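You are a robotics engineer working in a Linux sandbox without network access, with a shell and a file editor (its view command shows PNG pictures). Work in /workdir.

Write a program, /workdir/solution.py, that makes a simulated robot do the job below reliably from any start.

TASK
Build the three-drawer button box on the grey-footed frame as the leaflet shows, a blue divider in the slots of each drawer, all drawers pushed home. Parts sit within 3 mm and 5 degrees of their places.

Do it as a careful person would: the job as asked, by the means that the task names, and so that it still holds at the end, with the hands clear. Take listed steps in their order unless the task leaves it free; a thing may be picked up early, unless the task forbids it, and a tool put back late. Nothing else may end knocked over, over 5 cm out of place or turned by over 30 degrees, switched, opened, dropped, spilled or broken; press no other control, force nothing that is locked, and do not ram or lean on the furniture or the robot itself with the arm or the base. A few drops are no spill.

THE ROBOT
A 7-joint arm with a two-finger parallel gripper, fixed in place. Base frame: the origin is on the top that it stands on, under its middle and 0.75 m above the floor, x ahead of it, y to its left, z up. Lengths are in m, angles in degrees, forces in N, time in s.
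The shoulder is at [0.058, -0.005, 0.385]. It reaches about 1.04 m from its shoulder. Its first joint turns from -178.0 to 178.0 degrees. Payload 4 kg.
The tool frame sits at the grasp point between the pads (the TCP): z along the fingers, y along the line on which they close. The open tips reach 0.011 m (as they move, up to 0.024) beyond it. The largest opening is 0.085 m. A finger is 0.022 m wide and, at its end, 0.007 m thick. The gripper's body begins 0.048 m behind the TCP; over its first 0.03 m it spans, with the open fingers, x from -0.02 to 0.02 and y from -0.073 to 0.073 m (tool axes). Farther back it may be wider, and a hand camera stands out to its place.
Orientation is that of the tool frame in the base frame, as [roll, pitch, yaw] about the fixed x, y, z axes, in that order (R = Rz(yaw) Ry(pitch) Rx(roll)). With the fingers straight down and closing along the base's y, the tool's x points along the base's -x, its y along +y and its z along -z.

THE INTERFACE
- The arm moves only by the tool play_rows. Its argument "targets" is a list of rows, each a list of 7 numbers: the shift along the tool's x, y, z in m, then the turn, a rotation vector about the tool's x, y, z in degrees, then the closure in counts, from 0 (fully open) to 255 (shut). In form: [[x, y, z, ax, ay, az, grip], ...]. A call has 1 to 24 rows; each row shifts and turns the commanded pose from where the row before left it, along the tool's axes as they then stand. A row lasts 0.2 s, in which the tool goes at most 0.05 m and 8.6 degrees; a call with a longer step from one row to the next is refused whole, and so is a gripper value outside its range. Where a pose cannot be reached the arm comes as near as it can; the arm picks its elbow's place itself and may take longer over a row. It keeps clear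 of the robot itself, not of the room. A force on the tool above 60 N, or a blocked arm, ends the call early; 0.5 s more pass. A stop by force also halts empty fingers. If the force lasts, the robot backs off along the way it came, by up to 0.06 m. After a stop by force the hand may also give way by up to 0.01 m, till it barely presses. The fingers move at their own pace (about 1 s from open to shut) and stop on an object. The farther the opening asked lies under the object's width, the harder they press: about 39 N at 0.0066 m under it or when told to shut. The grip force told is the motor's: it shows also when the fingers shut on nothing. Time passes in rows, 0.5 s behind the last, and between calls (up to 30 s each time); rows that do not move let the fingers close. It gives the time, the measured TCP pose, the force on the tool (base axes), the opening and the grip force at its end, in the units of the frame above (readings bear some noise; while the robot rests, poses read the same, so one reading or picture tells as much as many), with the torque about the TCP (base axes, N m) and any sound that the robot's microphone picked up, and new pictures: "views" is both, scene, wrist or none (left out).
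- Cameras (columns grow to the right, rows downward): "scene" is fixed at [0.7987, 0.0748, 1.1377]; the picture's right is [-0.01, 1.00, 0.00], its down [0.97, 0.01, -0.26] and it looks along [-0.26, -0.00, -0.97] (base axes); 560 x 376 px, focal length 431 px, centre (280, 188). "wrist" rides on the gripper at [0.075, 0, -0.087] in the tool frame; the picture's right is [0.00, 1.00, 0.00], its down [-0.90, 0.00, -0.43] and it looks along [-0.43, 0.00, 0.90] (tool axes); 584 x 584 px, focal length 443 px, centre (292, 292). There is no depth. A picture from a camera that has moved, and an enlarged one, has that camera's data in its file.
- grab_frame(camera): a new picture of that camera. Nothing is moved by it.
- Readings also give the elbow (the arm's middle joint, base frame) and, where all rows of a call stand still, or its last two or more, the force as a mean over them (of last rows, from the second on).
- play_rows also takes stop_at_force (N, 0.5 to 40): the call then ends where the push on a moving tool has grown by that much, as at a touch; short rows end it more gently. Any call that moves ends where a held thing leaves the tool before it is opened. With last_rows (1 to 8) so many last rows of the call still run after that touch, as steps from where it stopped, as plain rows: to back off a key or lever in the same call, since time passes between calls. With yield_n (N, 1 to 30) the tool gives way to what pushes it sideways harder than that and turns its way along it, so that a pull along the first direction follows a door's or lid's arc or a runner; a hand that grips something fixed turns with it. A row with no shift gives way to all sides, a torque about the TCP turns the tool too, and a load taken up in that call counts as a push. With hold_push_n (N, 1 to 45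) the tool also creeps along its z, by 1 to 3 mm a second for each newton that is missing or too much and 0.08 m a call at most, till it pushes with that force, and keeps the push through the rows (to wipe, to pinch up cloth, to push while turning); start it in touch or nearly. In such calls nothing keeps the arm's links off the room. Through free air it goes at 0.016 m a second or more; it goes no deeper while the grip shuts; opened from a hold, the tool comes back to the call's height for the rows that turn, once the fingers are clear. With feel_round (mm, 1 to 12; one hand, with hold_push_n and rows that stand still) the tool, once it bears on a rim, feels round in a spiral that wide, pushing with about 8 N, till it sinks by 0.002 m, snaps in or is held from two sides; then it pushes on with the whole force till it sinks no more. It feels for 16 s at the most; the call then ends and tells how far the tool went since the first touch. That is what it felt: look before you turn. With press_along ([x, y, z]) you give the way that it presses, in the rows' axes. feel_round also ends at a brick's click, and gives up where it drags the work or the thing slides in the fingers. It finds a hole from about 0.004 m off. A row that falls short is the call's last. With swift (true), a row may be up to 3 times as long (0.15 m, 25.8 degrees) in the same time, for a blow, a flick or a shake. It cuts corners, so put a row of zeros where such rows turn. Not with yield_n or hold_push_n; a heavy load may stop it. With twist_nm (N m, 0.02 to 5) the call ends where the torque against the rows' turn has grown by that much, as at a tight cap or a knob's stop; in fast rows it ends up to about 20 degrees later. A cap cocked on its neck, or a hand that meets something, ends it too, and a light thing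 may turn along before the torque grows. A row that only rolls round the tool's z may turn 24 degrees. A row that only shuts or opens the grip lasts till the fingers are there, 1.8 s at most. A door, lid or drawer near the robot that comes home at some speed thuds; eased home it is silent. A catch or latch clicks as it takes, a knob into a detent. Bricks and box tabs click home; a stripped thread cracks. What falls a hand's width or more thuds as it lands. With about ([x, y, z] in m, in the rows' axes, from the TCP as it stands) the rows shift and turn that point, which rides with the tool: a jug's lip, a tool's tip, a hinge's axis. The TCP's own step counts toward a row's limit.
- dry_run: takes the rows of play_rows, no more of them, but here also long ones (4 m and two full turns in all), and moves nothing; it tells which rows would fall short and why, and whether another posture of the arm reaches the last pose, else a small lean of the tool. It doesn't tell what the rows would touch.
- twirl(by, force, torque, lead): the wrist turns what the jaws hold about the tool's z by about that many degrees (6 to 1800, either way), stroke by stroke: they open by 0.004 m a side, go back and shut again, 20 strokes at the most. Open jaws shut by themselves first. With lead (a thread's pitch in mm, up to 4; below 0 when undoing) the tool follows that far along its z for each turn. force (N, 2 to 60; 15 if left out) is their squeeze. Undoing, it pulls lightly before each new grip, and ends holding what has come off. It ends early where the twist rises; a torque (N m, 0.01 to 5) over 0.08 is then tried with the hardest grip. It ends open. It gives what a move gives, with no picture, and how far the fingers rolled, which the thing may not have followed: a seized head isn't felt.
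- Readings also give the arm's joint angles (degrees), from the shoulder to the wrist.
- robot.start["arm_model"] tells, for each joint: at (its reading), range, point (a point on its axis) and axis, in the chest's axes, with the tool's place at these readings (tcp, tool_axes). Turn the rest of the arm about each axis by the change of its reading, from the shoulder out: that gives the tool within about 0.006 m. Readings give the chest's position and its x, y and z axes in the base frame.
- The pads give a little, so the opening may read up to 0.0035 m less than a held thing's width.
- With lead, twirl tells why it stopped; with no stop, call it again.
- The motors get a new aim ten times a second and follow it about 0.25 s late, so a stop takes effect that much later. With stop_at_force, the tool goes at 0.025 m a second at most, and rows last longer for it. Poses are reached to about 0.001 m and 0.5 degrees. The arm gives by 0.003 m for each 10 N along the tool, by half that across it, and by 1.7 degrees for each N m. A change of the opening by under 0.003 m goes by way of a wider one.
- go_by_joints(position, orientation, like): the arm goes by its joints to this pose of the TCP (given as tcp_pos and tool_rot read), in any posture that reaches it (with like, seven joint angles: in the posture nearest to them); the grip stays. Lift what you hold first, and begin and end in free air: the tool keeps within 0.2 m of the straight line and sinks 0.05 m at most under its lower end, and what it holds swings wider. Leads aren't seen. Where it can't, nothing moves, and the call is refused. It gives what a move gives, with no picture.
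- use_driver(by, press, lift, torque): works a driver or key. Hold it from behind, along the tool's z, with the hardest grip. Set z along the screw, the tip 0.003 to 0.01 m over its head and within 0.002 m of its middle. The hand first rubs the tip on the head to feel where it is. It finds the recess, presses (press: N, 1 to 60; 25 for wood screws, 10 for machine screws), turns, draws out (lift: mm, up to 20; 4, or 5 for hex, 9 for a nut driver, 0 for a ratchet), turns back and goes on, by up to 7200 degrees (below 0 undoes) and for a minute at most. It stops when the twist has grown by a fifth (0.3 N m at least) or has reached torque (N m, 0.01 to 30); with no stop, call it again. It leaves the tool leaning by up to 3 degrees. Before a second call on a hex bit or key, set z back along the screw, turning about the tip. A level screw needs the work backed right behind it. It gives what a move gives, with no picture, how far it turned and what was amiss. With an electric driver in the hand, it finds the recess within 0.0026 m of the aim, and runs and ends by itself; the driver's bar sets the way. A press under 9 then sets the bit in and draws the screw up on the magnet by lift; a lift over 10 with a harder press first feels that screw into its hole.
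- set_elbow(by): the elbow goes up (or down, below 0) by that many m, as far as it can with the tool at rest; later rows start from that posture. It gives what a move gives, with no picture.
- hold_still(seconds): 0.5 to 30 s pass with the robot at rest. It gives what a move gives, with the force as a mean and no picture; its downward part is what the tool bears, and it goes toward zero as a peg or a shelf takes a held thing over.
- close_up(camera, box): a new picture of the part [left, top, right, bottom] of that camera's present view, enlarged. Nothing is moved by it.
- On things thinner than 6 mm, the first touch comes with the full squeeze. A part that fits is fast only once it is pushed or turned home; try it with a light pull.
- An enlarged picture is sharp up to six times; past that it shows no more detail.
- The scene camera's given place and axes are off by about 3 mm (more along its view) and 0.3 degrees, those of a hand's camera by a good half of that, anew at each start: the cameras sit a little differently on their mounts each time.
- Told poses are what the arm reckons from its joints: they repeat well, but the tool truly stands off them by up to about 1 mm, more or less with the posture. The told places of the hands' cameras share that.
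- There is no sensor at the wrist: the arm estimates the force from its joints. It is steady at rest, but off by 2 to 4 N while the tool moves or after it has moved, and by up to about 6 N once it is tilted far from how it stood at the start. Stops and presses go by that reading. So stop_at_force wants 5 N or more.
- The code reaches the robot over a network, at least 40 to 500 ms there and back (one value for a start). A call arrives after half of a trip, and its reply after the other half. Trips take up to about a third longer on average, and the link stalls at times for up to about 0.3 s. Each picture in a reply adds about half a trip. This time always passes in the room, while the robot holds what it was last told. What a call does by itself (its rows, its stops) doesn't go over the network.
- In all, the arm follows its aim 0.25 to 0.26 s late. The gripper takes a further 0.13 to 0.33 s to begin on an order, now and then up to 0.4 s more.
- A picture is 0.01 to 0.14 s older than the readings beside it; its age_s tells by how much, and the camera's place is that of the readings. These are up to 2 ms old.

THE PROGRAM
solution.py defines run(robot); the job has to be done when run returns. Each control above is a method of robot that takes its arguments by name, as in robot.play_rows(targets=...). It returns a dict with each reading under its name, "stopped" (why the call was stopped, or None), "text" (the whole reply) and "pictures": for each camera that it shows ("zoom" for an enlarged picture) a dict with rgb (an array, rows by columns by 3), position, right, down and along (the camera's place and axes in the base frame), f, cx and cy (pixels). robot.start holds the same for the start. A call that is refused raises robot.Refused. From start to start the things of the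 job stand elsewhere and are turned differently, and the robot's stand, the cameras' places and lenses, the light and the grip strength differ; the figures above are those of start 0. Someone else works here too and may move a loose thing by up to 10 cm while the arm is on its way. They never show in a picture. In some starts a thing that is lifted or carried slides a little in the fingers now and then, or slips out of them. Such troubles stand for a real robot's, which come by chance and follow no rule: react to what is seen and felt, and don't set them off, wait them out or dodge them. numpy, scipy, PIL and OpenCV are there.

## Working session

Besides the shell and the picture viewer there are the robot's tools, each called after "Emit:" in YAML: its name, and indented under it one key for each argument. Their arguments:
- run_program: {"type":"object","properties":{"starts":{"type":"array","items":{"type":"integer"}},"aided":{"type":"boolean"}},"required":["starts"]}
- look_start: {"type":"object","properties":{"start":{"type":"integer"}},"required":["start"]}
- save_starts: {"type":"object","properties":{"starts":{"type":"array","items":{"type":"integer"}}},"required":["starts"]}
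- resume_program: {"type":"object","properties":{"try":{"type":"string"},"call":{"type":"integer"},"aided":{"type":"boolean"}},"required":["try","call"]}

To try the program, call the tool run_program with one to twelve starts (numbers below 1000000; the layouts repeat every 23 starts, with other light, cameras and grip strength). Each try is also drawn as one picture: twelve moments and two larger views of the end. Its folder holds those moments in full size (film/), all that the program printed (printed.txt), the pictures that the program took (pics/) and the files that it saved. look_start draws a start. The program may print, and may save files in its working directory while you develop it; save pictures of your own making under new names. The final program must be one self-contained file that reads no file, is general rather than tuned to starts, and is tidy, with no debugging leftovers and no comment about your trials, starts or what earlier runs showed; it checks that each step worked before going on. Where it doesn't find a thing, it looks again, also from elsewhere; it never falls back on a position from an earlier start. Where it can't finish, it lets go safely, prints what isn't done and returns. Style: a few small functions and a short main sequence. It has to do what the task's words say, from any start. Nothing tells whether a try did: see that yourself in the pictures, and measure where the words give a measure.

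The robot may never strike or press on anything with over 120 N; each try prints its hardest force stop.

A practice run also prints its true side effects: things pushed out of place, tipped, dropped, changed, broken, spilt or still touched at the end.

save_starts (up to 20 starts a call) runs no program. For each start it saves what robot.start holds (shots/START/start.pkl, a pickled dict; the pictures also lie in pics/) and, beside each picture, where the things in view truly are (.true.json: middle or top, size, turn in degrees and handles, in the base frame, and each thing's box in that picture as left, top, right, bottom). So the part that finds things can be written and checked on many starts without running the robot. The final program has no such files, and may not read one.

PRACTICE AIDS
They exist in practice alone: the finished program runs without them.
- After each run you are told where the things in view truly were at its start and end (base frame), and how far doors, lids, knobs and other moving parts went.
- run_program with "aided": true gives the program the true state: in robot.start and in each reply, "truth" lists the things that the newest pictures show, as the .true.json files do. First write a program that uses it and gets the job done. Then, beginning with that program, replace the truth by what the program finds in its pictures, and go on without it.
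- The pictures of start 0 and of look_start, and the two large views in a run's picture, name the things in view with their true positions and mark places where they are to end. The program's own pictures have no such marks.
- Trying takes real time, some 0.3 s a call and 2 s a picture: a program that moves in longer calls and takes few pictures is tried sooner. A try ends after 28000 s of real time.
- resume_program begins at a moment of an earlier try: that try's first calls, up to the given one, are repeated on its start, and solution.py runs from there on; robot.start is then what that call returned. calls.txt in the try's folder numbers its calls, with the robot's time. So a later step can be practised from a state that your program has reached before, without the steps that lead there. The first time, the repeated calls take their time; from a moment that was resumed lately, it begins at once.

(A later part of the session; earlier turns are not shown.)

```bash
cd /workdir && wc -l src/*.py && cat src/a_geo.py src/b_vision.py
```

```text
  187 src/a_geo.py
  181 src/b_vision.py
  180 src/c_survey.py
  167 src/d_arm.py
  187 src/e_plan.py
  399 src/f_job.py
 1301 total
"""Builds the three-drawer button box. Lengths are in mm, angles in degrees, poses are 4x4 matrices."""
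import collections
import contextlib
import copy
import functools
import itertools

import cv2
import numpy as np
from numpy.linalg import inv, norm
from scipy.optimize import least_squares
from scipy.spatial.transform import Rotation


class Trouble(Exception):
    """A step did not go as planned."""


class Slid(Trouble):
    """The part has moved too far in the fingers to be put in its place."""


# ---------------------------------------------------------------- geometry

def pose(position=(0, 0, 0), turn=(0, 0, 0)):
    """The pose with that position and rotation vector."""
    matrix = np.eye(4)
    matrix[:3, :3] = Rotation.from_rotvec(np.array(turn, float), degrees=True).as_matrix()
    matrix[:3, 3] = position
    return matrix


def spin(yaw):
    return pose(turn=(0, 0, yaw))


def moved(matrix, shift):
    result = matrix.copy()
    result[:3, 3] += shift
    return result


def raised(matrix, height):
    return moved(matrix, (0, 0, height))


def apply(matrix, points):
    return np.asarray(points) @ matrix[:3, :3].T + matrix[:3, 3]


def offset(start, end):
    """Shift and rotation vector from one pose to another, in the axes of the first."""
    step = inv(start) @ end
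    return np.r_[step[:3, 3], Rotation.from_matrix(step[:3, :3]).as_rotvec(degrees=True)]


def heading(vector):
    return np.degrees(np.arctan2(vector[1], vector[0]))


def wrap(angle):
    return (angle + 180) % 360 - 180


def block(x, y, z, mirror=''):
    """Boxes as [low corner, high corner]: the given one and its mirror images along the named axes."""
    signs = itertools.product(*[(1, -1) if axis in mirror else (1,) for axis in 'xyz'])
    return [np.sort(np.array([x, y, z], float).T * sign, axis=0) for sign in signs]


def carcass(height):
    return (block((56, 70), (46, 60), (0, height), 'xy') + block((56, 60), (-46, 46), (0, height), 'x')
            + block((-56, 56), (57, 60), (0, height)) + block((-56, 56), (-60, 57), (0, 4)))


# Each shape has its origin in the middle of its underside and its front toward -y.
SHAPES = {
    'frame': carcass(50),
    'base': carcass(50) + block((-74, 74), (-60, 64), (-8, 0)),
    'tray': carcass(26) + block((-56, 56), (-60, -57), (4, 26)),
    'drawer': (block((52, 55), (-58, 58), (0, 43), 'x') + block((-52, 52), (55, 58), (0, 43), 'y')
               + block((-52, 52), (-55, 55), (0, 3)) + block((1.9, 4.7), (49, 55), (3, 31), 'xy')
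               + block((-22, 22), (-73, -58), (28.5, 31.5)) + block((-22, 22), (-76, -73), (17, 31.5))),
    'divider': block((-1.5, 1.5), (-54.3, 54.3), (3, 38)) + block((-1.5, 1.5), (-51.3, 51.3), (0, 3)),
    'rack': block((-55, 55), (-40, 40), (0, 18)),
    'pads': block((-11, 11), (42.6, 49.7), (-26, 11), 'y'),       # of the open gripper, in the tool frame
    'leaflet': block((-210, 210), (0, 1), (0, 305)),
    'wall': block((-2000, 2000), (150, 900), (0, 2000)),
    'table': block((-2000, 2000), (-2000, 2000), (-50, -6)),
    'stand': block((-95, 125), (-130, 227), (0, 105)) + block((-105, -5), (122, 222), (0, 1200)),
}
PEGS = block((60, 66), (50, 56), (50, 58), 'xy')

# The leaflet's steps, and each part's place in the frame or drawer that takes it.
STEPS = ['drawer', 'divider', 'frame', 'drawer', 'divider', 'frame', 'drawer', 'divider', 'tray']
SEATS = {'drawer': (0, -1, 4), 'divider': (0, 0, 3), 'frame': (0, 0, 50), 'tray': (0, 0, 50)}

# Each part's place in the box, and as SHAPES[n] the box as a whole after n steps.
PLACES = [np.zeros(3)] + [np.add(SEATS[kind], (0, 0, n // 3 * 50)) + np.multiply(SEATS['drawer'], kind == 'divider')
                          for n, kind in enumerate(STEPS)]
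SHAPES.update({n: [box + place for kind, place in zip(['base', *STEPS[:n]], PLACES) for box in SHAPES[kind]]
               for n in range(len(PLACES))})


@functools.cache
def edge_points(kind):
    """Points on the edges of a shape, and the direction of the edge at each."""
    boxes, spacing = np.array(SHAPES[kind]), {'pads': 1.5, 'divider': 2, 'leaflet': 8}.get(kind, 4)
    points, axes = [], []
    for corners, axis in itertools.product(boxes, range(3)):
        length = corners[1, axis] - corners[0, axis]
        count = int(length // spacing) or int(length > 2.5)
        for u, v, k in itertools.product((0, 1), (0, 1), range(count)):
            points.append(corners[0] + np.roll([(k + 0.5) / count, u, v], axis) * (corners[1] - corners[0]))
            axes.append(axis)
    points, axes, unit = np.array(points), np.array(axes), np.eye(3)
    filled = 0
    for u, v in itertools.product((0.1, -0.1), repeat=2):
        probe = (points + u * unit[(axes + 1) % 3] + v * unit[(axes + 2) % 3])[:, None]
        filled = filled + ((probe > boxes[:, 0]) & (probe < boxes[:, 1])).all(2).any(1)
    return points[filled % 2 == 1], unit[axes[filled % 2 == 1]]


class Thing:
    """A union of boxes at a pose; it may bring edge points of its own."""

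    def __init__(self, kind, where, boxes=None, edges=None):
        self.kind, self.pose, self.edges = kind, where, edges
        self.boxes = np.array(SHAPES[kind] + PEGS * (kind in ('frame', 'base')) if boxes is None else boxes)

    def at(self, where):
        return Thing(self.kind, where, self.boxes, self.edges)

    def grown(self, margin):
        return Thing(self.kind, self.pose, self.boxes + np.array([[-1], [1]]) * margin)

    @property
    def corners(self):
        return apply(self.pose, list(itertools.product(*zip(self.boxes.min((0, 1)), self.boxes.max((0, 1))))))

    @property
    def middle(self):
        return self.corners.mean(0)

    @property
    def upright(self):
        return self.pose[2, 2] > 0.999

    def turned(self, turn):
        """The thing turned about its middle, by a rotation vector in its own axes."""
        other = self.at(self.pose @ pose(turn=turn))
        return other.at(moved(other.pose, self.middle - other.middle))

    def resting(self, spot):
        """The thing with its middle over the spot and its lowest corner at the spot's height."""
        return self.at(moved(self.pose, np.subtract(spot, (*self.middle[:2], self.corners[:, 2].min()))))

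    def error(self, where):
        """How far its worst corner is from where it would be at that pose."""
        return norm(self.corners - self.at(where).corners, axis=1).max()

    def hides(self, points, eye):
        """Which of the points it hides from the eye."""
        local = inv(self.pose)
        start = apply(local, points)[:, None]
        ray = apply(local, eye) - start + 1e-9
        low, high = (self.boxes[:, 0] + 0.1 - start) / ray, (self.boxes[:, 1] - 0.1 - start) / ray
        enter, leave = np.minimum(low, high).max(2), np.maximum(low, high).min(2)
        return ((enter < leave) & (leave > 0) & (leave < 1)).any(1)

    def gap(self, others):
        """Least clearance to the other things, by separating axes; below 0 where they overlap."""
        least, mine = np.inf, self.pose[:3, :3].T
        for other in others:
            theirs = other.pose[:3, :3].T
            axes = np.vstack([mine, theirs, np.cross(mine[:, None], theirs).reshape(9, 3)])
            size = norm(axes, axis=1, keepdims=True)
            axes = (axes / (size + 1e-9))[size[:, 0] > 0.02]
            (a, span_a), (b, span_b) = self.shadows(axes), other.shadows(axes)
            least = min(least, (abs(a[:, None] - b) - span_a[:, None] - span_b).max(2).min())
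        return least

    def shadows(self, axes):
        """Middle and half length of each box along each of the axes."""
        low, high = self.boxes[:, 0], self.boxes[:, 1]
        return apply(self.pose, (low + high) / 2) @ axes.T, (high - low) / 2 @ abs(axes @ self.pose[:3, :3]).T


# ---------------------------------------------------------------- fitting shapes to pictures

RESTING = np.array([50, 50, 2, 0.3, 0.3, 50])       # how far a fit may stray from its guess, per axis
FALLEN = np.array([50, 50, 50, 20, 20, 20])         # the same for a thing that may lie at a slant,
KNOWN = np.array([2, 2, 0.3, 0.1, 0.1, 0.5])        # for one that has just been measured,
SLIDING = np.array([1, 1e-3, 1, 1e-3, 0.5, 1e-3])   # for a part that slides between the pads,
FIRM = np.array([1e-3, 5, 1e-3, 1, 1e-3, 0.5])      # and for one that doesn't, in the tool's axes
GOOD = 0.65                                         # share of a thing's edge points that a sound fit matches


def sample(image, pixels):
    return cv2.remap(image, pixels.astype(np.float32), None, cv2.INTER_LINEAR)


def colour_levels(yellow):
    """The yellowness of grey things, and that above which a pixel is wood."""
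    level = cv2.threshold(np.uint8(np.clip(128 + 128 * yellow, 0, 255)), 0, 1, cv2.THRESH_OTSU)[0] / 128 - 1
    return np.median(yellow[yellow <= level + 0.01]), level


class Camera:
    """A camera at a pose, with the things known to be in its way."""

    def __init__(self, picture, where, blockers=()):
        self.eye, self.to_camera, self.blockers = where[:3, 3], inv(where), list(blockers)
        self.focal, self.centre = picture['f'], np.array([picture['cx'], picture['cy']]) - 0.5
        self.size = np.array(picture['rgb'].shape[1::-1])

    def project(self, points):
        local = apply(self.to_camera, points)
        return local[..., :2] / np.maximum(local[..., 2:], 1) * self.focal + self.centre

    def scale(self, point):
        """Pixels per mm at that point."""
        return self.focal / norm(point - self.eye)

    def outline(self, thing):
        """Which pixels lie within the thing's outline."""
        vertices = apply(thing.pose, [vertex for box in thing.boxes for vertex in itertools.product(*box.T)])
        hull = cv2.convexHull(np.int32(16 * self.project(vertices)))
        return cv2.fillConvexPoly(np.zeros(self.size[::-1], np.uint8), hull, 1, shift=4) > 0

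    def visible(self, thing, others=(), stride=1):
        """The thing's edge points that are in plain view, and their directions."""
        points, directions = (part[::stride] for part in thing.edges or edge_points(thing.kind))
        points, directions = apply(thing.pose, points), directions @ thing.pose[:3, :3].T
        pixels = self.project(points)
        seen = ((pixels > 4) & (pixels < self.size - 5)).all(1)
        for blocker in others if thing.edges else (thing, *self.blockers, *others):
            seen[seen] = ~blocker.hides(points[seen], self.eye)
        return points[seen], directions[seen]

    def sight(self, thing, pivot, others=(), stride=1):
        """The visible edge points as pixels, normals, and pixel motion per mm and degree about the pivot."""
        points, directions = self.visible(thing, others, stride)
        pixels = self.project(points)
        along = self.project(points + 0.1 * directions) - pixels
        normals = along[:, ::-1] * [-1, 1] / (norm(along, axis=1, keepdims=True) + 1e-9)
        axes = pivot[:3, :3].T
        moves = [*axes, *(np.radians(np.cross(axis, points - pivot[:3, 3])) for axis in axes)]
        return pixels, normals, np.stack([(self.project(points + 0.01 * m) - pixels) / 0.01 for m in moves], 2)


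class View(Camera):
    """A camera with its picture, held as brightness and yellowness."""

    def __init__(self, picture, where, blockers=(), levels=None):
        super().__init__(picture, where, blockers)
        red, green, blue = cv2.split(cv2.GaussianBlur(np.log(picture['rgb'].astype(np.float32) + 12), (0, 0), 0.7))
        self.image, self.fields = np.dstack([(red + green + blue) / 3, (red + green) / 2 - blue]), {}
        self.levels = levels or colour_levels(self.image[..., 1])

    @property
    def blue(self):
        return self.image[..., 1] < self.levels[0] - 0.2

    def edge_field(self, blur):
        """Edge direction at each pixel as a doubled-angle vector, spread over about so many pixels."""
        level = max(0, round(2 * np.log2(blur / 0.7)))
        if level not in self.fields:
            dx, dy = (cv2.Sobel(self.image, -1, *order) / 8 for order in ((1, 0), (0, 1)))
            field = np.dstack([(dx * dx - dy * dy).sum(2), (2 * dx * dy).sum(2)])
            field /= norm(field, axis=2, keepdims=True) + 0.025 ** 2
            field = cv2.GaussianBlur(field, (0, 0), 0.7 * 2 ** (level / 2))
            self.fields[level] = field / (norm(field, axis=2, keepdims=True) + 0.7 * 2 ** (-level / 3))
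        return self.fields[level]

    def nearest_edges(self, pixels, normals, reach):
        """Distance along each normal to the nearest clear edge in the picture, and its contrast."""
        steps = np.arange(-reach - 1.5, reach + 1.51, 0.5)
        line = pixels[:, None] + steps[:, None] * normals[:, None]
        profile = sum(sample(self.image, line + k * normals[:, None, ::-1] * [-1, 1]) for k in (-1.5, 0, 1.5)) / 3
        slope = norm(profile[:, 2:] - profile[:, :-2], axis=2)
        before, here, after, steps = slope[:, :-2], slope[:, 1:-1], slope[:, 2:], steps[2:-2]
        merit = ((here > before) & (here >= after)) * np.minimum(here, 0.06) * np.exp(-1.4 * (steps / reach) ** 2)
        best = np.arange(len(pixels)), merit.argmax(1)
        fine = 0.25 * (before - after)[best] / np.minimum((before - 2 * here + after)[best], -1e-9)
        return steps[best[1]] + np.clip(fine, -0.5, 0.5), here[best] * (merit[best] > 0)


def shifted(thing, pivot, motion):
    return thing.at(pivot @ pose(motion[:3], motion[3:]) @ inv(pivot) @ thing.pose)


def strides(thing, step):
    """Shifts and turns that move the thing's edges by about that step."""
    return step * np.repeat([1, 120 / np.ptp(thing.boxes, (0, 1)).max()], 3)


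def scan(view, thing, pivot, reach, step, others=()):
    """Tries a grid of motions about the pivot; gives the best score and its match."""
    pixels, normals, motion = view.sight(thing, pivot, others, 3 if step > 3 else 1)
    if len(pixels) < 8:
        return 0, thing
    counts = np.round(reach / strides(thing, step) + 0.3).astype(int)
    grid = np.array(list(itertools.product(*[np.arange(-n, n + 1) for n in counts]))) * strides(thing, step)
    tried = pixels + (grid @ motion.reshape(-1, 6).T).reshape(len(grid), -1, 2)
    wanted = np.c_[normals[:, 0] ** 2 - normals[:, 1] ** 2, 2 * normals[:, 0] * normals[:, 1]]
    field = view.edge_field(0.6 * step * view.scale(thing.middle))
    scores = sample(field, tried).reshape(len(grid), -1) @ wanted.ravel() / (len(pixels) + 8)
    return scores.max(), shifted(thing, pivot, grid[scores.argmax()])


def polish(view, thing, pivot, slack, others=()):
    """Fits all six axes to the nearest edges; the result tells its share and surplus of matched edge points,
    among those that the free axes can move."""
    total, tolerance = np.zeros(6), max(1, 0.4 * view.scale(thing.middle))
    for reach in np.array([4, 3, 3, 2.5, 2.5, 2, 2, 2]) * tolerance:
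        fitted = shifted(thing, pivot, total)
        pixels, normals, motion = view.sight(fitted, pivot, others)
        rate = np.einsum('ni,nij->nj', normals, motion)
        telling = norm(rate * slack, axis=1) > 0.1 * slack.max() * view.scale(thing.middle)
        if telling.sum() < 20:
            fitted.share, fitted.surplus, fitted.count = 0, -np.inf, 0
            return fitted
        miss, contrast = view.nearest_edges(pixels, normals, reach)
        weight = np.clip(contrast / 0.04 - 0.25, 0, 1) / (1 + (3 * miss / reach) ** 2) ** 2
        total += np.linalg.solve(rate.T * weight @ rate + np.diag(1 / slack ** 2),
                                 rate.T @ (weight * miss) - total / slack ** 2)
    contrast = (contrast * (abs(miss) < tolerance))[telling]
    fitted.share, fitted.surplus = np.mean(contrast > 0.015), np.sum(np.clip(contrast / 0.05, 0, 1) - 0.45)
    fitted.count = len(contrast)
    return fitted


def locate(view, thing, reach, others=(), slack=RESTING, pivot=None):
    """Coarse-to-fine fit of a thing that is within that reach (three shifts, three turns) of its pose."""
    reach, step = np.array(reach, float), max(reach) / 4
    pivot = pose(thing.middle) if pivot is None else pivot
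    finest = max(0.5, 1.2 / view.scale(thing.middle))
    while step > 1.2 * finest:
        thing = scan(view, thing, pivot, reach, step, others)[1]
        reach, step = np.minimum(reach, strides(thing, 1.5 * step)), step / 2.5
    return polish(view, scan(view, thing, pivot, reach, finest, others)[1], pivot, slack, others)


def locate_fallen(view, thing, others=()):
    """Fits a thing that may lie at a slant: by turns its place in the picture, and its depth and slant."""
    step, pivot = 5, pose(thing.middle)
    pivot[:3, :3] = Rotation.align_vectors([view.eye - thing.middle], [(0, 0, 1)])[0].as_matrix()
    while step > max(0.5, 1 / view.scale(thing.middle)):
        for counts in 2 * [(2, 2, 0, 0, 0, 2), (0, 0, 4, 3, 3, 0)]:
            thing = scan(view, thing, pivot, strides(thing, step) * counts, step, others)[1]
        step /= 1.7
    return polish(view, thing, pivot, FALLEN, others)


def guesses(view, spot, rests, others, reach, count):
    """The best rough matches near a spot on the table among things at rest, each tried at every yaw."""
    turned = [thing.at(pose((*spot[:2], 0), (0, 0, yaw)) @ thing.pose) for thing in rests for yaw in range(0, 360, 15)]
    found = [scan(view, t, pose(t.middle), (reach, reach, 0, 0, 0, 6), min(reach / 7, 6), others) for t in turned]
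    return [thing for _, thing in sorted(found, key=lambda pair: -pair[0])[:count]]


def identify(view, spot, rests, others=(), reach=30):
    """The best fit near a spot among things that stand upright."""
    fine = min(2 * reach / 7, 12)
    fits = [locate(view, guess, strides(guess, fine) * [1, 1, 0, 0, 0, 1], others)
            for thing in rests for guess in guesses(view, spot, [thing], others, reach, 4)]
    return max(fits, key=lambda t: t.surplus)
```

```bash
cd /workdir && cat src/c_survey.py src/d_arm.py
```

```text
# ---------------------------------------------------------------- finding things on the table

CELL = 8
GRID = np.stack(np.meshgrid(np.arange(-500, 1200, CELL), np.arange(-900, 1100, CELL), [0.0]), -1)[:, :, 0]
LEANING = pose((0, -76, 0), (-30, 0, 0))                    # the leaflet, about its middle
BOX_SLANTS = [apply(spin(yaw), (slant, 0, 0)) for slant in (11, 24) for yaw in range(0, 360, 45)]
DIVIDER_SLANTS = [(0, 30, 0), (0, 50, 0), (0, 70, 0), (0, 90, 0), (14, 90, 14), (-14, 90, -14)]


def materials(view):
    """Per pixel: how much it looks like wood, like something grey, like something blue, and like an edge."""
    yellow, (grey, level) = view.image[..., 1], view.levels
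    maps = np.dstack([yellow >= level, yellow < level, np.clip(grey - yellow - 0.1, 0, 0.3), norm(view.edge_field(1), axis=2)])
    return cv2.GaussianBlur(maps.astype(np.float32), (0, 0), 0.4 * CELL * view.scale(view.eye * [1, 1, 0]))


def table_maps(view, height):
    """The materials as they lie on a level plane at that height."""
    return cv2.split(sample(materials(view), view.project(GRID + [0, 0, height])))


def around(cells, inner, outer):
    """Mean of a map over a ring about each cell."""
    steps = np.arange(-(outer // CELL), outer // CELL + 1) * CELL
    radius = np.hypot(steps, steps[:, None])
    kernel = ((radius >= inner) & (radius <= outer)).astype(np.float32)
    return abs(cv2.filter2D(cells, -1, kernel / kernel.sum(), borderType=cv2.BORDER_CONSTANT))


def peaks(score, least, count):
    top = (score >= cv2.dilate(score, np.ones((13, 13)))) & (score > least)
    return list(GRID[top][np.argsort(-score[top])[:count]])


def box_spots(view, height=25):
    wood, grey, _, edges = table_maps(view, height)
    return peaks(around(grey, 0, 56) ** 3 * around(wood, 80, 112) * around(edges, 40, 72) ** 0.5, 0.04, 12)


def divider_spots(view):
    wood, _, blue, _ = table_maps(view, 25)
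    return peaks(around(blue, 0, 56) * around(wood, 0, 96), 0.0005, 4)


def find_leaflet(view):
    """The leaning sheet: print within its outline and wood along its foot and sides."""
    _, grey, _, edges = table_maps(view, 130)
    spots = peaks(around(grey * edges, 0, 136) * around(grey, 0, 136) ** 2, 0, 3)
    cells = np.vstack([GRID[::2, ::2][norm(GRID[::2, ::2] - spot, axis=2) < 200] for spot in spots])[:, None]
    wood, grey, _, edges = cv2.split(materials(view))
    printed = cv2.GaussianBlur(grey * edges, (0, 0), 20 * view.scale(spots[0]))
    inside = [(x, 0, z) for x in np.linspace(-195, 195, 9) for z in np.linspace(15, 290, 7)]
    outside = [(x, 0, -15) for x in range(-200, 201, 40)] + [(x, 0, z) for x in (-225, 225) for z in range(15, 200, 40)]
    best = []
    for yaw in range(0, 360, 5):
        rest = spin(yaw) @ LEANING
        ray = view.eye - cells[:, 0]
        facing = np.clip(-ray @ rest[:3, 1] / norm(ray, axis=1), 0, 1)
        score = facing * (sample(printed - 0.1 * grey - wood, view.project(cells + apply(rest, inside))).sum(1)
                          + sample(0.5 * wood - printed, view.project(cells + apply(rest, outside))).sum(1))
        best.append((score.max(), pose(cells[score.argmax(), 0]) @ rest))
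    return locate(view, Thing('leaflet', max(best, key=lambda pair: pair[0])[1]), (24, 24, 0, 0, 0, 6))


def has_foot(view, frame):
    """Whether there is grey foot, not wood, beside the walls of a frame."""
    rim = apply(frame.pose, [(x, y, 0.2) for x in (-67, 67) for y in range(-36, 37, 8)])
    yellow = sample(view.image, view.project(rim)[None])[0, ~frame.hides(rim, view.eye), 1]
    return 2 * np.sum(yellow < np.mean(view.levels)) > len(yellow)


def blue_only(view, known):
    """The view with all edges blurred away but those of blue things that aren't known yet."""
    blue = functools.reduce(lambda rest, thing: rest & ~view.outline(thing.grown(2)), known, view.blue)
    keep = cv2.GaussianBlur(cv2.dilate(np.float32(blue), np.ones((13, 13))), (0, 0), 3)
    smooth, result = cv2.GaussianBlur(view.image, (0, 0), 12), copy.copy(view)
    result.image, result.fields = smooth + keep[..., None] * (view.image - smooth), {}
    return result


def blueness(view, thing):
    inside = view.outline(thing)
    return np.sum(view.blue & inside) / (inside.sum() + 1)


def settled(view, thing):
    """A fallen part's fit, made level if it nearly is; a divider's cut corners tell which way round it lies."""
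    up = thing.pose[2, :3]
    turn = np.degrees(np.cross(np.round(up), up))
    result = thing.turned(turn) if abs(up).max() > 0.999 else thing
    if thing.kind == 'divider':
        flipped = thing.turned((180, 0, 0))
        if (up[2] < 0) if abs(up[2]) > 0.9 else blueness(view, flipped) > blueness(view, thing):
            result = result.turned((180, 0, 0))
    result.share, result.surplus = thing.share, thing.surplus
    return result


def identify_fallen(view, spot, kind, others, reach):
    """The best fit near a spot for a part that lies flat or at a slant."""
    part = Thing(kind, pose())
    slants, height = (DIVIDER_SLANTS, 9) if kind == 'divider' else (BOX_SLANTS, 0)
    rests = [part.turned(slant).resting((0, 0, height)) for slant in slants]
    fits = [locate_fallen(view, guess, others) for guess in guesses(view, spot, rests, others, reach, 8)]
    for fit in fits:
        if fit.corners[:, 2].min() < -25 or kind == 'divider' and blueness(view, fit) < 0.7:
            fit.surplus = -np.inf
    return settled(view, max(fits, key=lambda t: t.surplus))


# ---------------------------------------------------------------- measuring the part in the hand

def strip_marks(view, tool):
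    """A held divider shows edge-on as a blue strip. Gives the rows of its ends and of its crease, NaN where unseen."""
    columns = np.arange(-24, 25) + int(view.centre[0])
    weight = np.clip(view.levels[0] - view.image[:, columns, 1] - 0.13, 0, 0.1)
    rows, line = np.arange(len(weight)), weight @ columns / (weight.sum(1) + 1e-9)
    slope = np.gradient(sample(view.image, np.c_[line, rows][None])[0], axis=0)
    slope = norm(slope - cv2.blur(slope, (1, 15)), axis=1)
    front, back = view.project(apply(tool, [(11, 0, 20), (-11, 0, -12)]))[:, 1].astype(int)
    bare = rows[weight.sum(1) < 0.1]
    top, bottom = bare[bare < front].max(initial=-1), bare[bare > back].min(initial=len(rows))
    inner = rows[top + 9:front - 30]
    crease = inner[slope[inner].argmax()] if slope[inner].max(initial=0) > 0.02 else np.nan
    return np.array([top + 0.5 if 0 <= top < front - 1 else np.nan,
                     bottom - 0.5 if back + 1 < bottom < len(rows) else np.nan, crease])


def slid_divider(view, held, tool, others):
    """The least slide in the fingers that accounts for the divider's marks, unless two of them are where they were."""
    corners, marks = np.array(list(itertools.product((0,), (54.3, -54.3), (38, 3)))), strip_marks(view, tool)
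    if any(thing.hides(apply(held.pose, corners[1::2]), view.eye).any() for thing in others):
        corners[1::2], marks[2] = corners[::2], np.nan

    def slid(slide):
        return shifted(held, tool, (slide[0], 0, slide[1], 0, slide[2], 0))

    def misses(slide):
        rows = view.project(apply(slid(slide).pose, corners))[:, 1]
        return [rows.min(), rows.max(), rows[::2].min()] - marks

    if np.sum(abs(misses(np.zeros(3))) < 1.6) >= 2:
        return held
    return slid(least_squares(lambda slide: np.r_[np.nan_to_num(misses(slide)), slide / (4, 8, 8)], np.zeros(3)).x)


def slid_box(view, held, tool, others):
    """The small slide in the fingers that accounts for a box part's traced edges, if enough of them show."""
    fit = polish(view, held, tool, SLIDING, others)
    if fit.count < 35:
        return held
    if fit.share < 0.65:
        fit = max((locate(view, shifted(held, tool, (0, 0, sunk, 0, turn, 0)), (2, 0, 2, 0, 1, 0), others, SLIDING, tool)
                   for sunk in (0, 3, 6) for turn in (-2, 0, 2)), key=lambda t: t.surplus - t.error(held.pose) / 3)
        if fit.share < 0.78 or fit.error(held.pose) > 7:
            raise Slid(f'the {held.kind} has moved in the fingers')
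    return fit


def traced(view, thing):
    """The thing with only the edges that the view shows clearly, each moved to just where it shows."""
    points, directions = view.visible(thing)
    pixels, normals, _ = view.sight(thing, pose())
    miss, contrast = view.nearest_edges(pixels, normals, 2.5)
    points, clear = apply(view.to_camera, points), (contrast > 0.025) & (abs(miss) < 2)
    points[:, :2] += miss[:, None] * normals * points[:, 2:] / view.focal
    edges = apply(inv(view.to_camera @ thing.pose), points[clear]), directions[clear] @ thing.pose[:3, :3]
    return Thing(thing.kind, thing.pose, thing.boxes, edges)


def in_hand(view, held, tool, others):
    """Where the held part is. A slide counts if it is too large for noise and suits the part's edges as well."""
    divider = held.kind == 'divider'
    firm = locate(view, held, (0, 3 * divider, 0, 0, 0, 0), others, FIRM, tool)
    slid = (slid_divider if divider else slid_box)(view, firm, tool, others)
    if slid.error(firm.pose) < (1.3 if divider else 0.6):
        return firm
    slid = polish(view, slid, tool, FIRM, others)
    return slid if slid.share > firm.share - 0.06 else firm

# ---------------------------------------------------------------- the arm

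SHOULDER = np.array([58, -5, 385.0])
UPPER_ARM, FOREARM, WRIST = 420.8, 314.4, 309.5
MOUNT = pose((75, 0, -87), (0, -25.49, 0)) @ spin(90)       # the wrist camera in the tool frame
PLAY = 15                                                   # how much wider than a part the fingers open
STILL = np.zeros(6)


def pointing(position, direction, lean=0):
    """Fingers down, the camera side facing that direction, and the fingertips leaning toward it."""
    return pose(position, (0, 0, direction)) @ pose(turn=(180, 0, 0)) @ pose(turn=(0, lean, 0))


def hand(tool, width=18, inner=None):
    """The gripper, its camera and the wrist at that tool pose and opening."""
    half = width / 2
    inner = half if inner is None else inner
    return Thing('hand', tool, block((-11, 11), (inner, half + 15), (-16, min(24, 27.6 - width / 5)), 'y')
                 + block((-20, 20), (inner, half + 34), (-38, -16), 'y')
                 + block((-20, 20), (inner, max(64, half + 34)), (-56, -38), 'y') + block((-20, 20), (-64, 64), (-95, -56))
                 + block((-56, 40), (-45, 45), (-360, -90)) + block((40, 102), (-45, 45), (-170, -90))
                 + block((40, 102), (-22, 22), (-90, -78)))


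def wrist_of(tool):
    """From the shoulder to the middle of the wrist."""
    return apply(tool, (0, 0, -WRIST)) - SHOULDER


def facing_of(tool):
    return heading(tool[:3, 1]) + 90


def posture(tool):
    """Roughly the joint angles that reach a tool pose with the elbow up."""
    wrist = wrist_of(tool)
    span, bearing = np.clip(norm(wrist), 200, 730), heading(wrist)
    elbow = np.arccos((span ** 2 - UPPER_ARM ** 2 - FOREARM ** 2) / (2 * UPPER_ARM * FOREARM))
    shoulder = np.arccos(wrist[2] / norm(wrist)) - np.arcsin(FOREARM * np.sin(elbow) / span)
    fingers = (spin(-bearing) @ tool)[:3, 2]
    bend = wrap(np.degrees(np.arctan2(fingers[0], fingers[2]) - shoulder - elbow))
    return np.array([bearing, np.degrees(shoulder), 0, np.degrees(elbow), 0, bend, wrap(facing_of(tool) - bearing)])


def strain(tool):
    """How near a tool pose is to the arm's limits; infinite where it is beyond them."""
    span, joints, lean = norm(wrist_of(tool)), posture(tool), np.degrees(np.arccos(min(1, -tool[2, 2])))
    room = np.array([(span - 262) / 60, (724 - span) / 50, (105 - abs(joints[5])) / 20,
                     (158 - lean / 2 - abs(joints[6])) / 35])
    return np.inf if room.min() < 0 else 2 * (np.clip(1 - room, 0, 1) ** 2).sum()


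def within_reach(tool):
    """The tool pose, moved toward or away from the shoulder as far as the arm needs."""
    wrist = wrist_of(tool)
    radius = np.sqrt(max(np.clip(norm(wrist), 262, 724) ** 2 - wrist[2] ** 2, 0))
    return moved(tool, (*(wrist[:2] * (radius / norm(wrist[:2]) - 1)), 0))


def route(start, end):
    """Tool poses along a straight line, turning the way round that the last joint allows."""
    first, last = posture(start), posture(end)
    turn = last[6] - first[6] + wrap(last[0] - first[0])
    tilt = offset(spin(turn) @ start, end)[3:]
    shift = end[:3, 3] - start[:3, 3]
    count = int(max(norm(shift) / 36, np.hypot(turn, norm(tilt)) / 7.5)) + 1
    return [pose(start[:3, 3] + s * shift, (0, 0, s * turn)) @ moved(start, -start[:3, 3]) @ pose(turn=s * tilt)
            for s in np.arange(count + 1) / count]


class Arm:
    """The robot's controls, with its newest readings."""

    def __init__(self, robot):
        self.robot, self.closure, self.lens = robot, 0, robot.start['pictures']['wrist']
        self.note(robot.start)
        self.levels = {camera: View(picture, pose()).levels for camera, picture in robot.start['pictures'].items()}
        pads = locate(View(self.lens, MOUNT), Thing('pads', pose()), (7, 7, 9, 0, 0, 0), slack=np.repeat([5, 1e-3], 3))
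        self.mount = inv(pads.pose) @ MOUNT     # where the camera truly sits, by how it sees the open fingers

    def note(self, reply):
        self.tool = pose(1000 * np.array(reply['tcp_pos']))
        self.tool[:3, :3] = Rotation.from_euler('xyz', reply['tool_rot'], degrees=True).as_matrix()
        self.width, self.joints = 1000 * reply['gripper_width'], np.array(reply['joint angles'])
        self.elbow = 1000 * np.array(reply['elbow'])
        return reply

    def play(self, rows, **options):
        """Runs rows of shift and turn; gives the last reply, whose 'stopped' tells of an early end."""
        for first in range(0, len(rows), 24):
            targets = [[*map(float, row / [1000, 1000, 1000, 1, 1, 1]), self.closure] for row in rows[first:first + 24]]
            reply = self.note(self.robot.play_rows(targets=targets, **options))
            if reply['stopped']:
                break
        return reply

    def rows(self, poses, step):
        """Rows through the poses; a pose given twice makes a pause."""
        rows = []
        for start, end in zip([self.tool, *poses], poses):
            way = offset(start, end)
            count = int(max(norm(way[:3]) / step, norm(way[3:]) / min(8, step))) + 1
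            stops = [start @ pose(way[:3] * k / count, way[3:] * k / count) for k in range(count + 1)]
            rows += [offset(a, b) for a, b in zip(stops, stops[1:])]
        return rows

    def follow(self, *poses, step=45):
        stopped = self.play(self.rows(poses, step) + [STILL])['stopped']
        if stopped or norm(offset(self.tool, poses[-1])[:3]) > 25:
            raise Trouble(stopped or 'the arm did not get there')

    def glide(self, path):
        """Follows a long path in stages. The elbow swings out to the side as the hand turns, and is raised again."""
        stage = [path[0]]
        for count, where in enumerate(path, 1):
            stage.append(where)
            if abs(posture(where)[6] - posture(stage[0])[6]) > 40 or count == len(path):
                self.follow(*stage)
                stage = [where]
                if abs(apply(spin(-heading(wrist_of(self.tool))), self.elbow - SHOULDER)[1]) > 75:
                    self.note(self.robot.set_elbow(by=0.3))

    def settle(self, goal):
        """Takes out what is left of the way to a near goal."""
        for _ in range(3):
            if abs(offset(self.tool, goal) / [2, 2, 3, 1, 1, 1]).max() > 0.12:
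                self.follow(goal, goal)

    def ease(self, *poses, step=2.5, force=8):
        """Moves gently through the poses and stops at a touch; gives how far short it ended."""
        self.play(self.rows(poses, step) + [STILL], stop_at_force=force)
        return norm(offset(self.tool, poses[-1])[:3])

    def grip(self, width):
        closure = int(np.clip(255 - 3 * width, 0, 255))
        if closure != self.closure:
            self.closure = closure
            self.play([STILL])

    def release(self):
        if self.closure == 255:
            self.grip(max(self.width, 3) + PLAY)

    def swing(self, goal):
        """Goes by the joints, high in free air, and ends with the elbow up and the wrist unwound."""
        try:
            self.note(self.robot.go_by_joints(
                position=(goal[:3, 3] / 1000).tolist(), like=posture(goal).tolist(),
                orientation=Rotation.from_matrix(goal[:3, :3]).as_euler('xyz', degrees=True).tolist()))
        except self.robot.Refused:
            self.glide([within_reach(where) for where in route(self.tool, goal)])

    def view(self, camera, box=None):
        """A new picture, or an enlarged part of one."""
        if box is None:
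            picture = self.play([STILL], views=camera)['pictures'][camera]
        else:
            picture = self.robot.close_up(camera=camera, box=box)['pictures']['zoom']
        where = self.tool @ self.mount
        if camera == 'scene':
            where = pose(1000 * np.asarray(picture['position']))
            axes = np.array([picture['right'], picture['down'], picture['along']])
            where[:3, :3] = Rotation.from_matrix(axes.T).as_matrix()
        return View(picture, where, [hand(self.tool, self.width)], self.levels[camera])
```

```bash
cd /workdir && cat src/e_plan.py
```

```text
# ---------------------------------------------------------------- planning

Wall = collections.namedtuple('Wall', 'middle along shifts depths side width', defaults=(0, 3))
Grasp = collections.namedtuple('Grasp', 'cost opened closed roll width')    # the tool in the part's frame
Target = collections.namedtuple('Target', 'host seat pull', defaults=(0,))  # a drawer goes in `pull` short of its seat
Plan = collections.namedtuple('Plan', 'cost part grasp target', defaults=(np.inf, None, None, None))

# Walls to pinch: the middle of the edge, its direction, shifts along it, depths of the fingertips, the side to come from.
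FRAME_WALLS = [Wall((x, y, 50), 90 * (y == 0), (0, 22 if y else 15), (34, 22)) for x, y in ((58, 0), (-58, 0), (0, 58.5))]
WALLS = {
    'frame': FRAME_WALLS,
    'base': FRAME_WALLS,
    'tray': [Wall((x, y, 26), 90 * (y == 0), (0, 20), (18,)) for x, y in ((58, 0), (-58, 0), (0, 58.5), (0, -58.5))],
    'drawer': [Wall((0, -56.5, 43), 0, (37, 34), (23, 17)), Wall((0, 56.5, 43), 0, (24,), (23,)),
               Wall((53.5, 0, 43), 90, (0, 25), (23,)), Wall((-53.5, 0, 43), 90, (0, 25), (23,))],
    'divider': [Wall((0, 0, 38), 90, (0, 20, 32), (21, 14, 9)), Wall((0, 0, 0), 90, (0, 32), (14,), 180),
                *(Wall((side / 60, 0, 19), 90, (0, 15, 32), (5.2, 3.7), side, 38) for side in (90, -90))],
}
# How a part can be set down, from the best, as turns and a height. All but the first are for dividers:
# on an end, flat, or flat from just above the table.
RESTS = [([(0, 0, 0)], 0), ([(90, 0, 0), (-90, 0, 0)], 0), ([(0, 90, 0), (0, -90, 0)], 0), ([(0, 90, 0), (0, -90, 0)], 18)]


@functools.cache
def grasps(kind):
    """Ways to pinch a part. For more reach the hand may lean along the wall, or across it, which tips
    the part up as the fingers close; a divider that is taken by its two long edges stays as it lies."""
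    found, part = [], Thing(kind, pose())
    for wall in WALLS[kind]:
        for shift, depth, turn, lean in itertools.product(sorted({*wall.shifts, *np.negative(wall.shifts)}), wall.depths,
                                                          (0, 180), (0, 15, -15, 30, -30, 45, -45)):
            pinch = (pose(wall.middle, (0, 0, wall.along)) @ pose(turn=(wall.side, 0, 0))
                     @ pose((shift, 0, -depth / 2), (0, 0, turn)))
            tool = pointing((0, 0, -depth / 2), 0, lean)
            tool = moved(tool, (-14 * tool[0, 2], 0, 11 * abs(tool[2, 0]) - 24 * tool[2, 2]))
            if hand(pinch @ tool, wall.width + PLAY, wall.width / 2 + 1).grown((2, 0, 2)).gap([part]) < 0.2:
                continue
            cost = abs(lean) / 15 + abs(abs(shift) - wall.shifts[0]) / 20 + (wall.depths[0] - depth) / 4
            cost += 1.5 * (shift * np.cos(np.radians(turn)) > 20)       # the camera would look past its end
            for roll in (0, 10, -10, 20, -20, 28, -28):
                sunk = abs(np.sin(np.radians(roll))) * (wall.width - 3) / 2
                opened = pinch @ pose(turn=(roll, 0, 0)) @ raised(tool, -sunk)
                closed = opened if sunk else pinch @ tool
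                tips_up = (opened @ inv(closed))[2, 3] > 0 or kind == 'divider'
                if not roll or tips_up and hand(opened, wall.width + PLAY).gap([part]) > 1.5:
                    found.append(Grasp(cost + abs(roll) * 0.6, opened, closed, abs(roll), wall.width))
    return sorted(found, key=lambda grasp: grasp.cost)


def effort(tool, width, things):
    """How awkward it is to come down to a tool pose among those things; infinite where it can't be done."""
    cost = strain(tool) + strain(raised(tool, 60)) if tool[2, 2] < -0.6 else np.inf
    if cost == np.inf:
        return cost
    gap = min(hand(raised(tool, height), width + PLAY, 1.5).gap(things) for height in (0, 60, 130))
    return cost + 10 / gap if gap > 2 else np.inf


def goal_of(target):
    return target.seat if target.host is None else target.host.pose @ target.seat


def entry_of(target):
    return goal_of(target) @ pose((0, -target.pull, 0))


def placing_effort(job, part, tool, width, target):
    """Effort of putting a part on a target, with the tool at that pose in the part's frame."""
    ends = [entry_of(target), goal_of(target)] if target.pull else [goal_of(target)]
    cost = max(effort(end @ tool, width, job.things(part)) for end in ends) + (30 - target.pull) / 10 * (target.pull > 0)
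    others = job.things(part, *job.stack * (target.host is not None))
    return cost if cost < np.inf and part.at(entry_of(target)).gap(others) > 3 else np.inf


def targets_for(job, kind):
    """The ways in which a part of that kind can go onto the box."""
    host = job.stack[-1] if kind == 'divider' else job.top_frame
    turns = (0, 180) if kind in ('divider', 'tray') else (0,)
    pulls = (30, 15, 4) if kind == 'drawer' else (0,)
    return [Target(host, pose(SEATS[kind], (0, 0, turn)), pull) for turn in turns for pull in pulls]


def picks(job, part):
    """The grasps by which a part can be taken as it lies, each with its cost."""
    things = job.things(part)
    for grasp in grasps(part.kind):
        cost = grasp.cost + effort(part.pose @ grasp.opened, grasp.width, things)
        if cost < np.inf:
            yield Plan(cost, part, grasp)


def best_transfer(job, starts, targets):
    """The cheapest plan that goes on from one of the picks, given by rising grasp cost, to one of the targets."""
    best = Plan()
    for cost, part, grasp, _ in starts:
        if grasp.cost > best.cost:
            break
        for target in targets if cost < best.cost else ():
            plan = Plan(cost + placing_effort(job, part, grasp.closed, grasp.width, target), part, grasp, target)
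            best = cheapest([best, plan])
    return best


def cheapest(plans):
    return min([Plan(), *plans], key=lambda plan: plan.cost)


def direct_plan(job, kind, more_targets=()):
    targets = [*targets_for(job, kind), *more_targets]
    return cheapest(best_transfer(job, picks(job, part), targets) for part in job.loose if part.kind == kind)


def free_spots(job, part):
    """A few spots of bare table, apart from each other, with room for the part; the handiest first."""
    cells = GRID[::2, ::2][around(job.wood, 0, 88)[::2, ::2] > 0.95]
    awkward = abs(norm((cells - SHOULDER)[:, :2], axis=1) - 480) + norm(cells - job.stack[0].middle, axis=1) / 3
    things, spots = job.things(part, job.fixed['table']), []
    room = 40 if part.kind == 'divider' else 12
    for spot in cells[np.argsort(awkward)]:
        if len(spots) < 5 and all(norm(spot - other) > 70 for other in spots):
            if all(part.at(spin(yaw)).resting(spot).gap(things) > room for yaw in (0, 45, 90, 135)):
                spots.append(spot)
    return spots


def rests_at(part, spots):
    """Targets that set a part down at those spots: one list for each way in which it can rest, from the best."""
    return [[Target(None, part.at(spin(yaw) @ pose(turn=turn)).resting(spot + (0, 0, height)).pose)
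             for spot in spots for turn in turns for yaw in range(0, 360, 45)]
            for turns, height in RESTS[:None if part.kind == 'divider' else 1]]


def detour_plan(job, kind):
    """A plan that sets down the part itself, a neighbour or the bare base elsewhere, so that the step can be done.
    For a fallen divider it is enough that it can go on from there to a better way of resting."""
    def cost_with(part, where, more_targets=()):
        here, part.pose = part.pose, where
        cost, part.pose = direct_plan(job, kind, more_targets).cost, here
        return cost

    movable = sorted((t for t in job.loose if t.kind != 'divider'), key=lambda t: norm(t.middle - job.stack[0].middle))
    in_the_way = [t for t in movable if cost_with(t, raised(t.pose, 2000)) < np.inf]
    for part in in_the_way + [t for t in job.loose if t.kind == kind] + job.stack * (job.done == 0):
        starts = list(picks(job, part))
        for rank, targets in enumerate(rests_at(part, free_spots(job, part)) * bool(starts)):
            plans = []
            for target in targets:
                plan = best_transfer(job, starts, [target])
                if plan.part is not None and sum(p.cost < np.inf for p in plans) < 6:
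                    spot = part.at(target.seat).middle * (1, 1, 0)
                    better = itertools.chain(*rests_at(part, [spot])[:min(rank, 2)])
                    plans.append(plan._replace(cost=plan.cost + cost_with(part, target.seat, better)))
            if cheapest(plans).part is not None:
                return cheapest(plans)
    return Plan()


def clear_height(job, path, doubt=0):
    """The path, lifted where the hand or its load would otherwise pass close to something.
    What can be moved counts as larger by the doubt."""
    things = [t if t in job.fixed.values() else t.grown(doubt) for t in job.things(job.held)]
    margin = 12 if job.held is None else 20
    for floor in range(int(min(p[2, 3] for p in path)), 520, 12):
        lifted = [within_reach(raised(p, max(0, floor - p[2, 3]))) for p in path]
        if all(job.gap_at(p, things) > margin for p in lifted):
            return lifted
    raise Trouble('no free way')


def viewpoint(job, thing, tool):
    """A pose a little above the tool pose, and turned like it, that gives a good view of the thing."""
    def cost(where):
        camera = Camera(job.arm.lens, where @ MOUNT, job.carried_at(where))
        _, normals, motion = camera.sight(thing, pose(thing.middle), job.things(thing, job.held), 2)
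        rate = np.einsum('ni,nij->nj', normals, motion)
        spread = np.sqrt(np.trace(inv(rate.T @ rate + np.diag(RESTING ** -2))))
        cut_off = np.mean(abs(camera.project(thing.grown(8).corners) - camera.centre).max(1) > camera.centre.min())
        return 3 * spread + 60 / (len(rate) + 1) + 3 * cut_off + norm(where[:3, 3] - tool[:3, 3]) / 150

    level = spin(facing_of(tool))
    spots = [within_reach(moved(tool, apply(level, shift))) for shift in
             itertools.product((-90, -45, 0, 45), (-100, -50, 0, 50, 100), (35, 65, 100, 150))]
    things = job.things(job.held)
    free = [s for s in spots if min(job.gap_at(s, things), job.gap_at(s, [thing.grown((60, 60, 0))])) > 15]
    return min(free, key=cost, default=within_reach(raised(tool, 200)))
```

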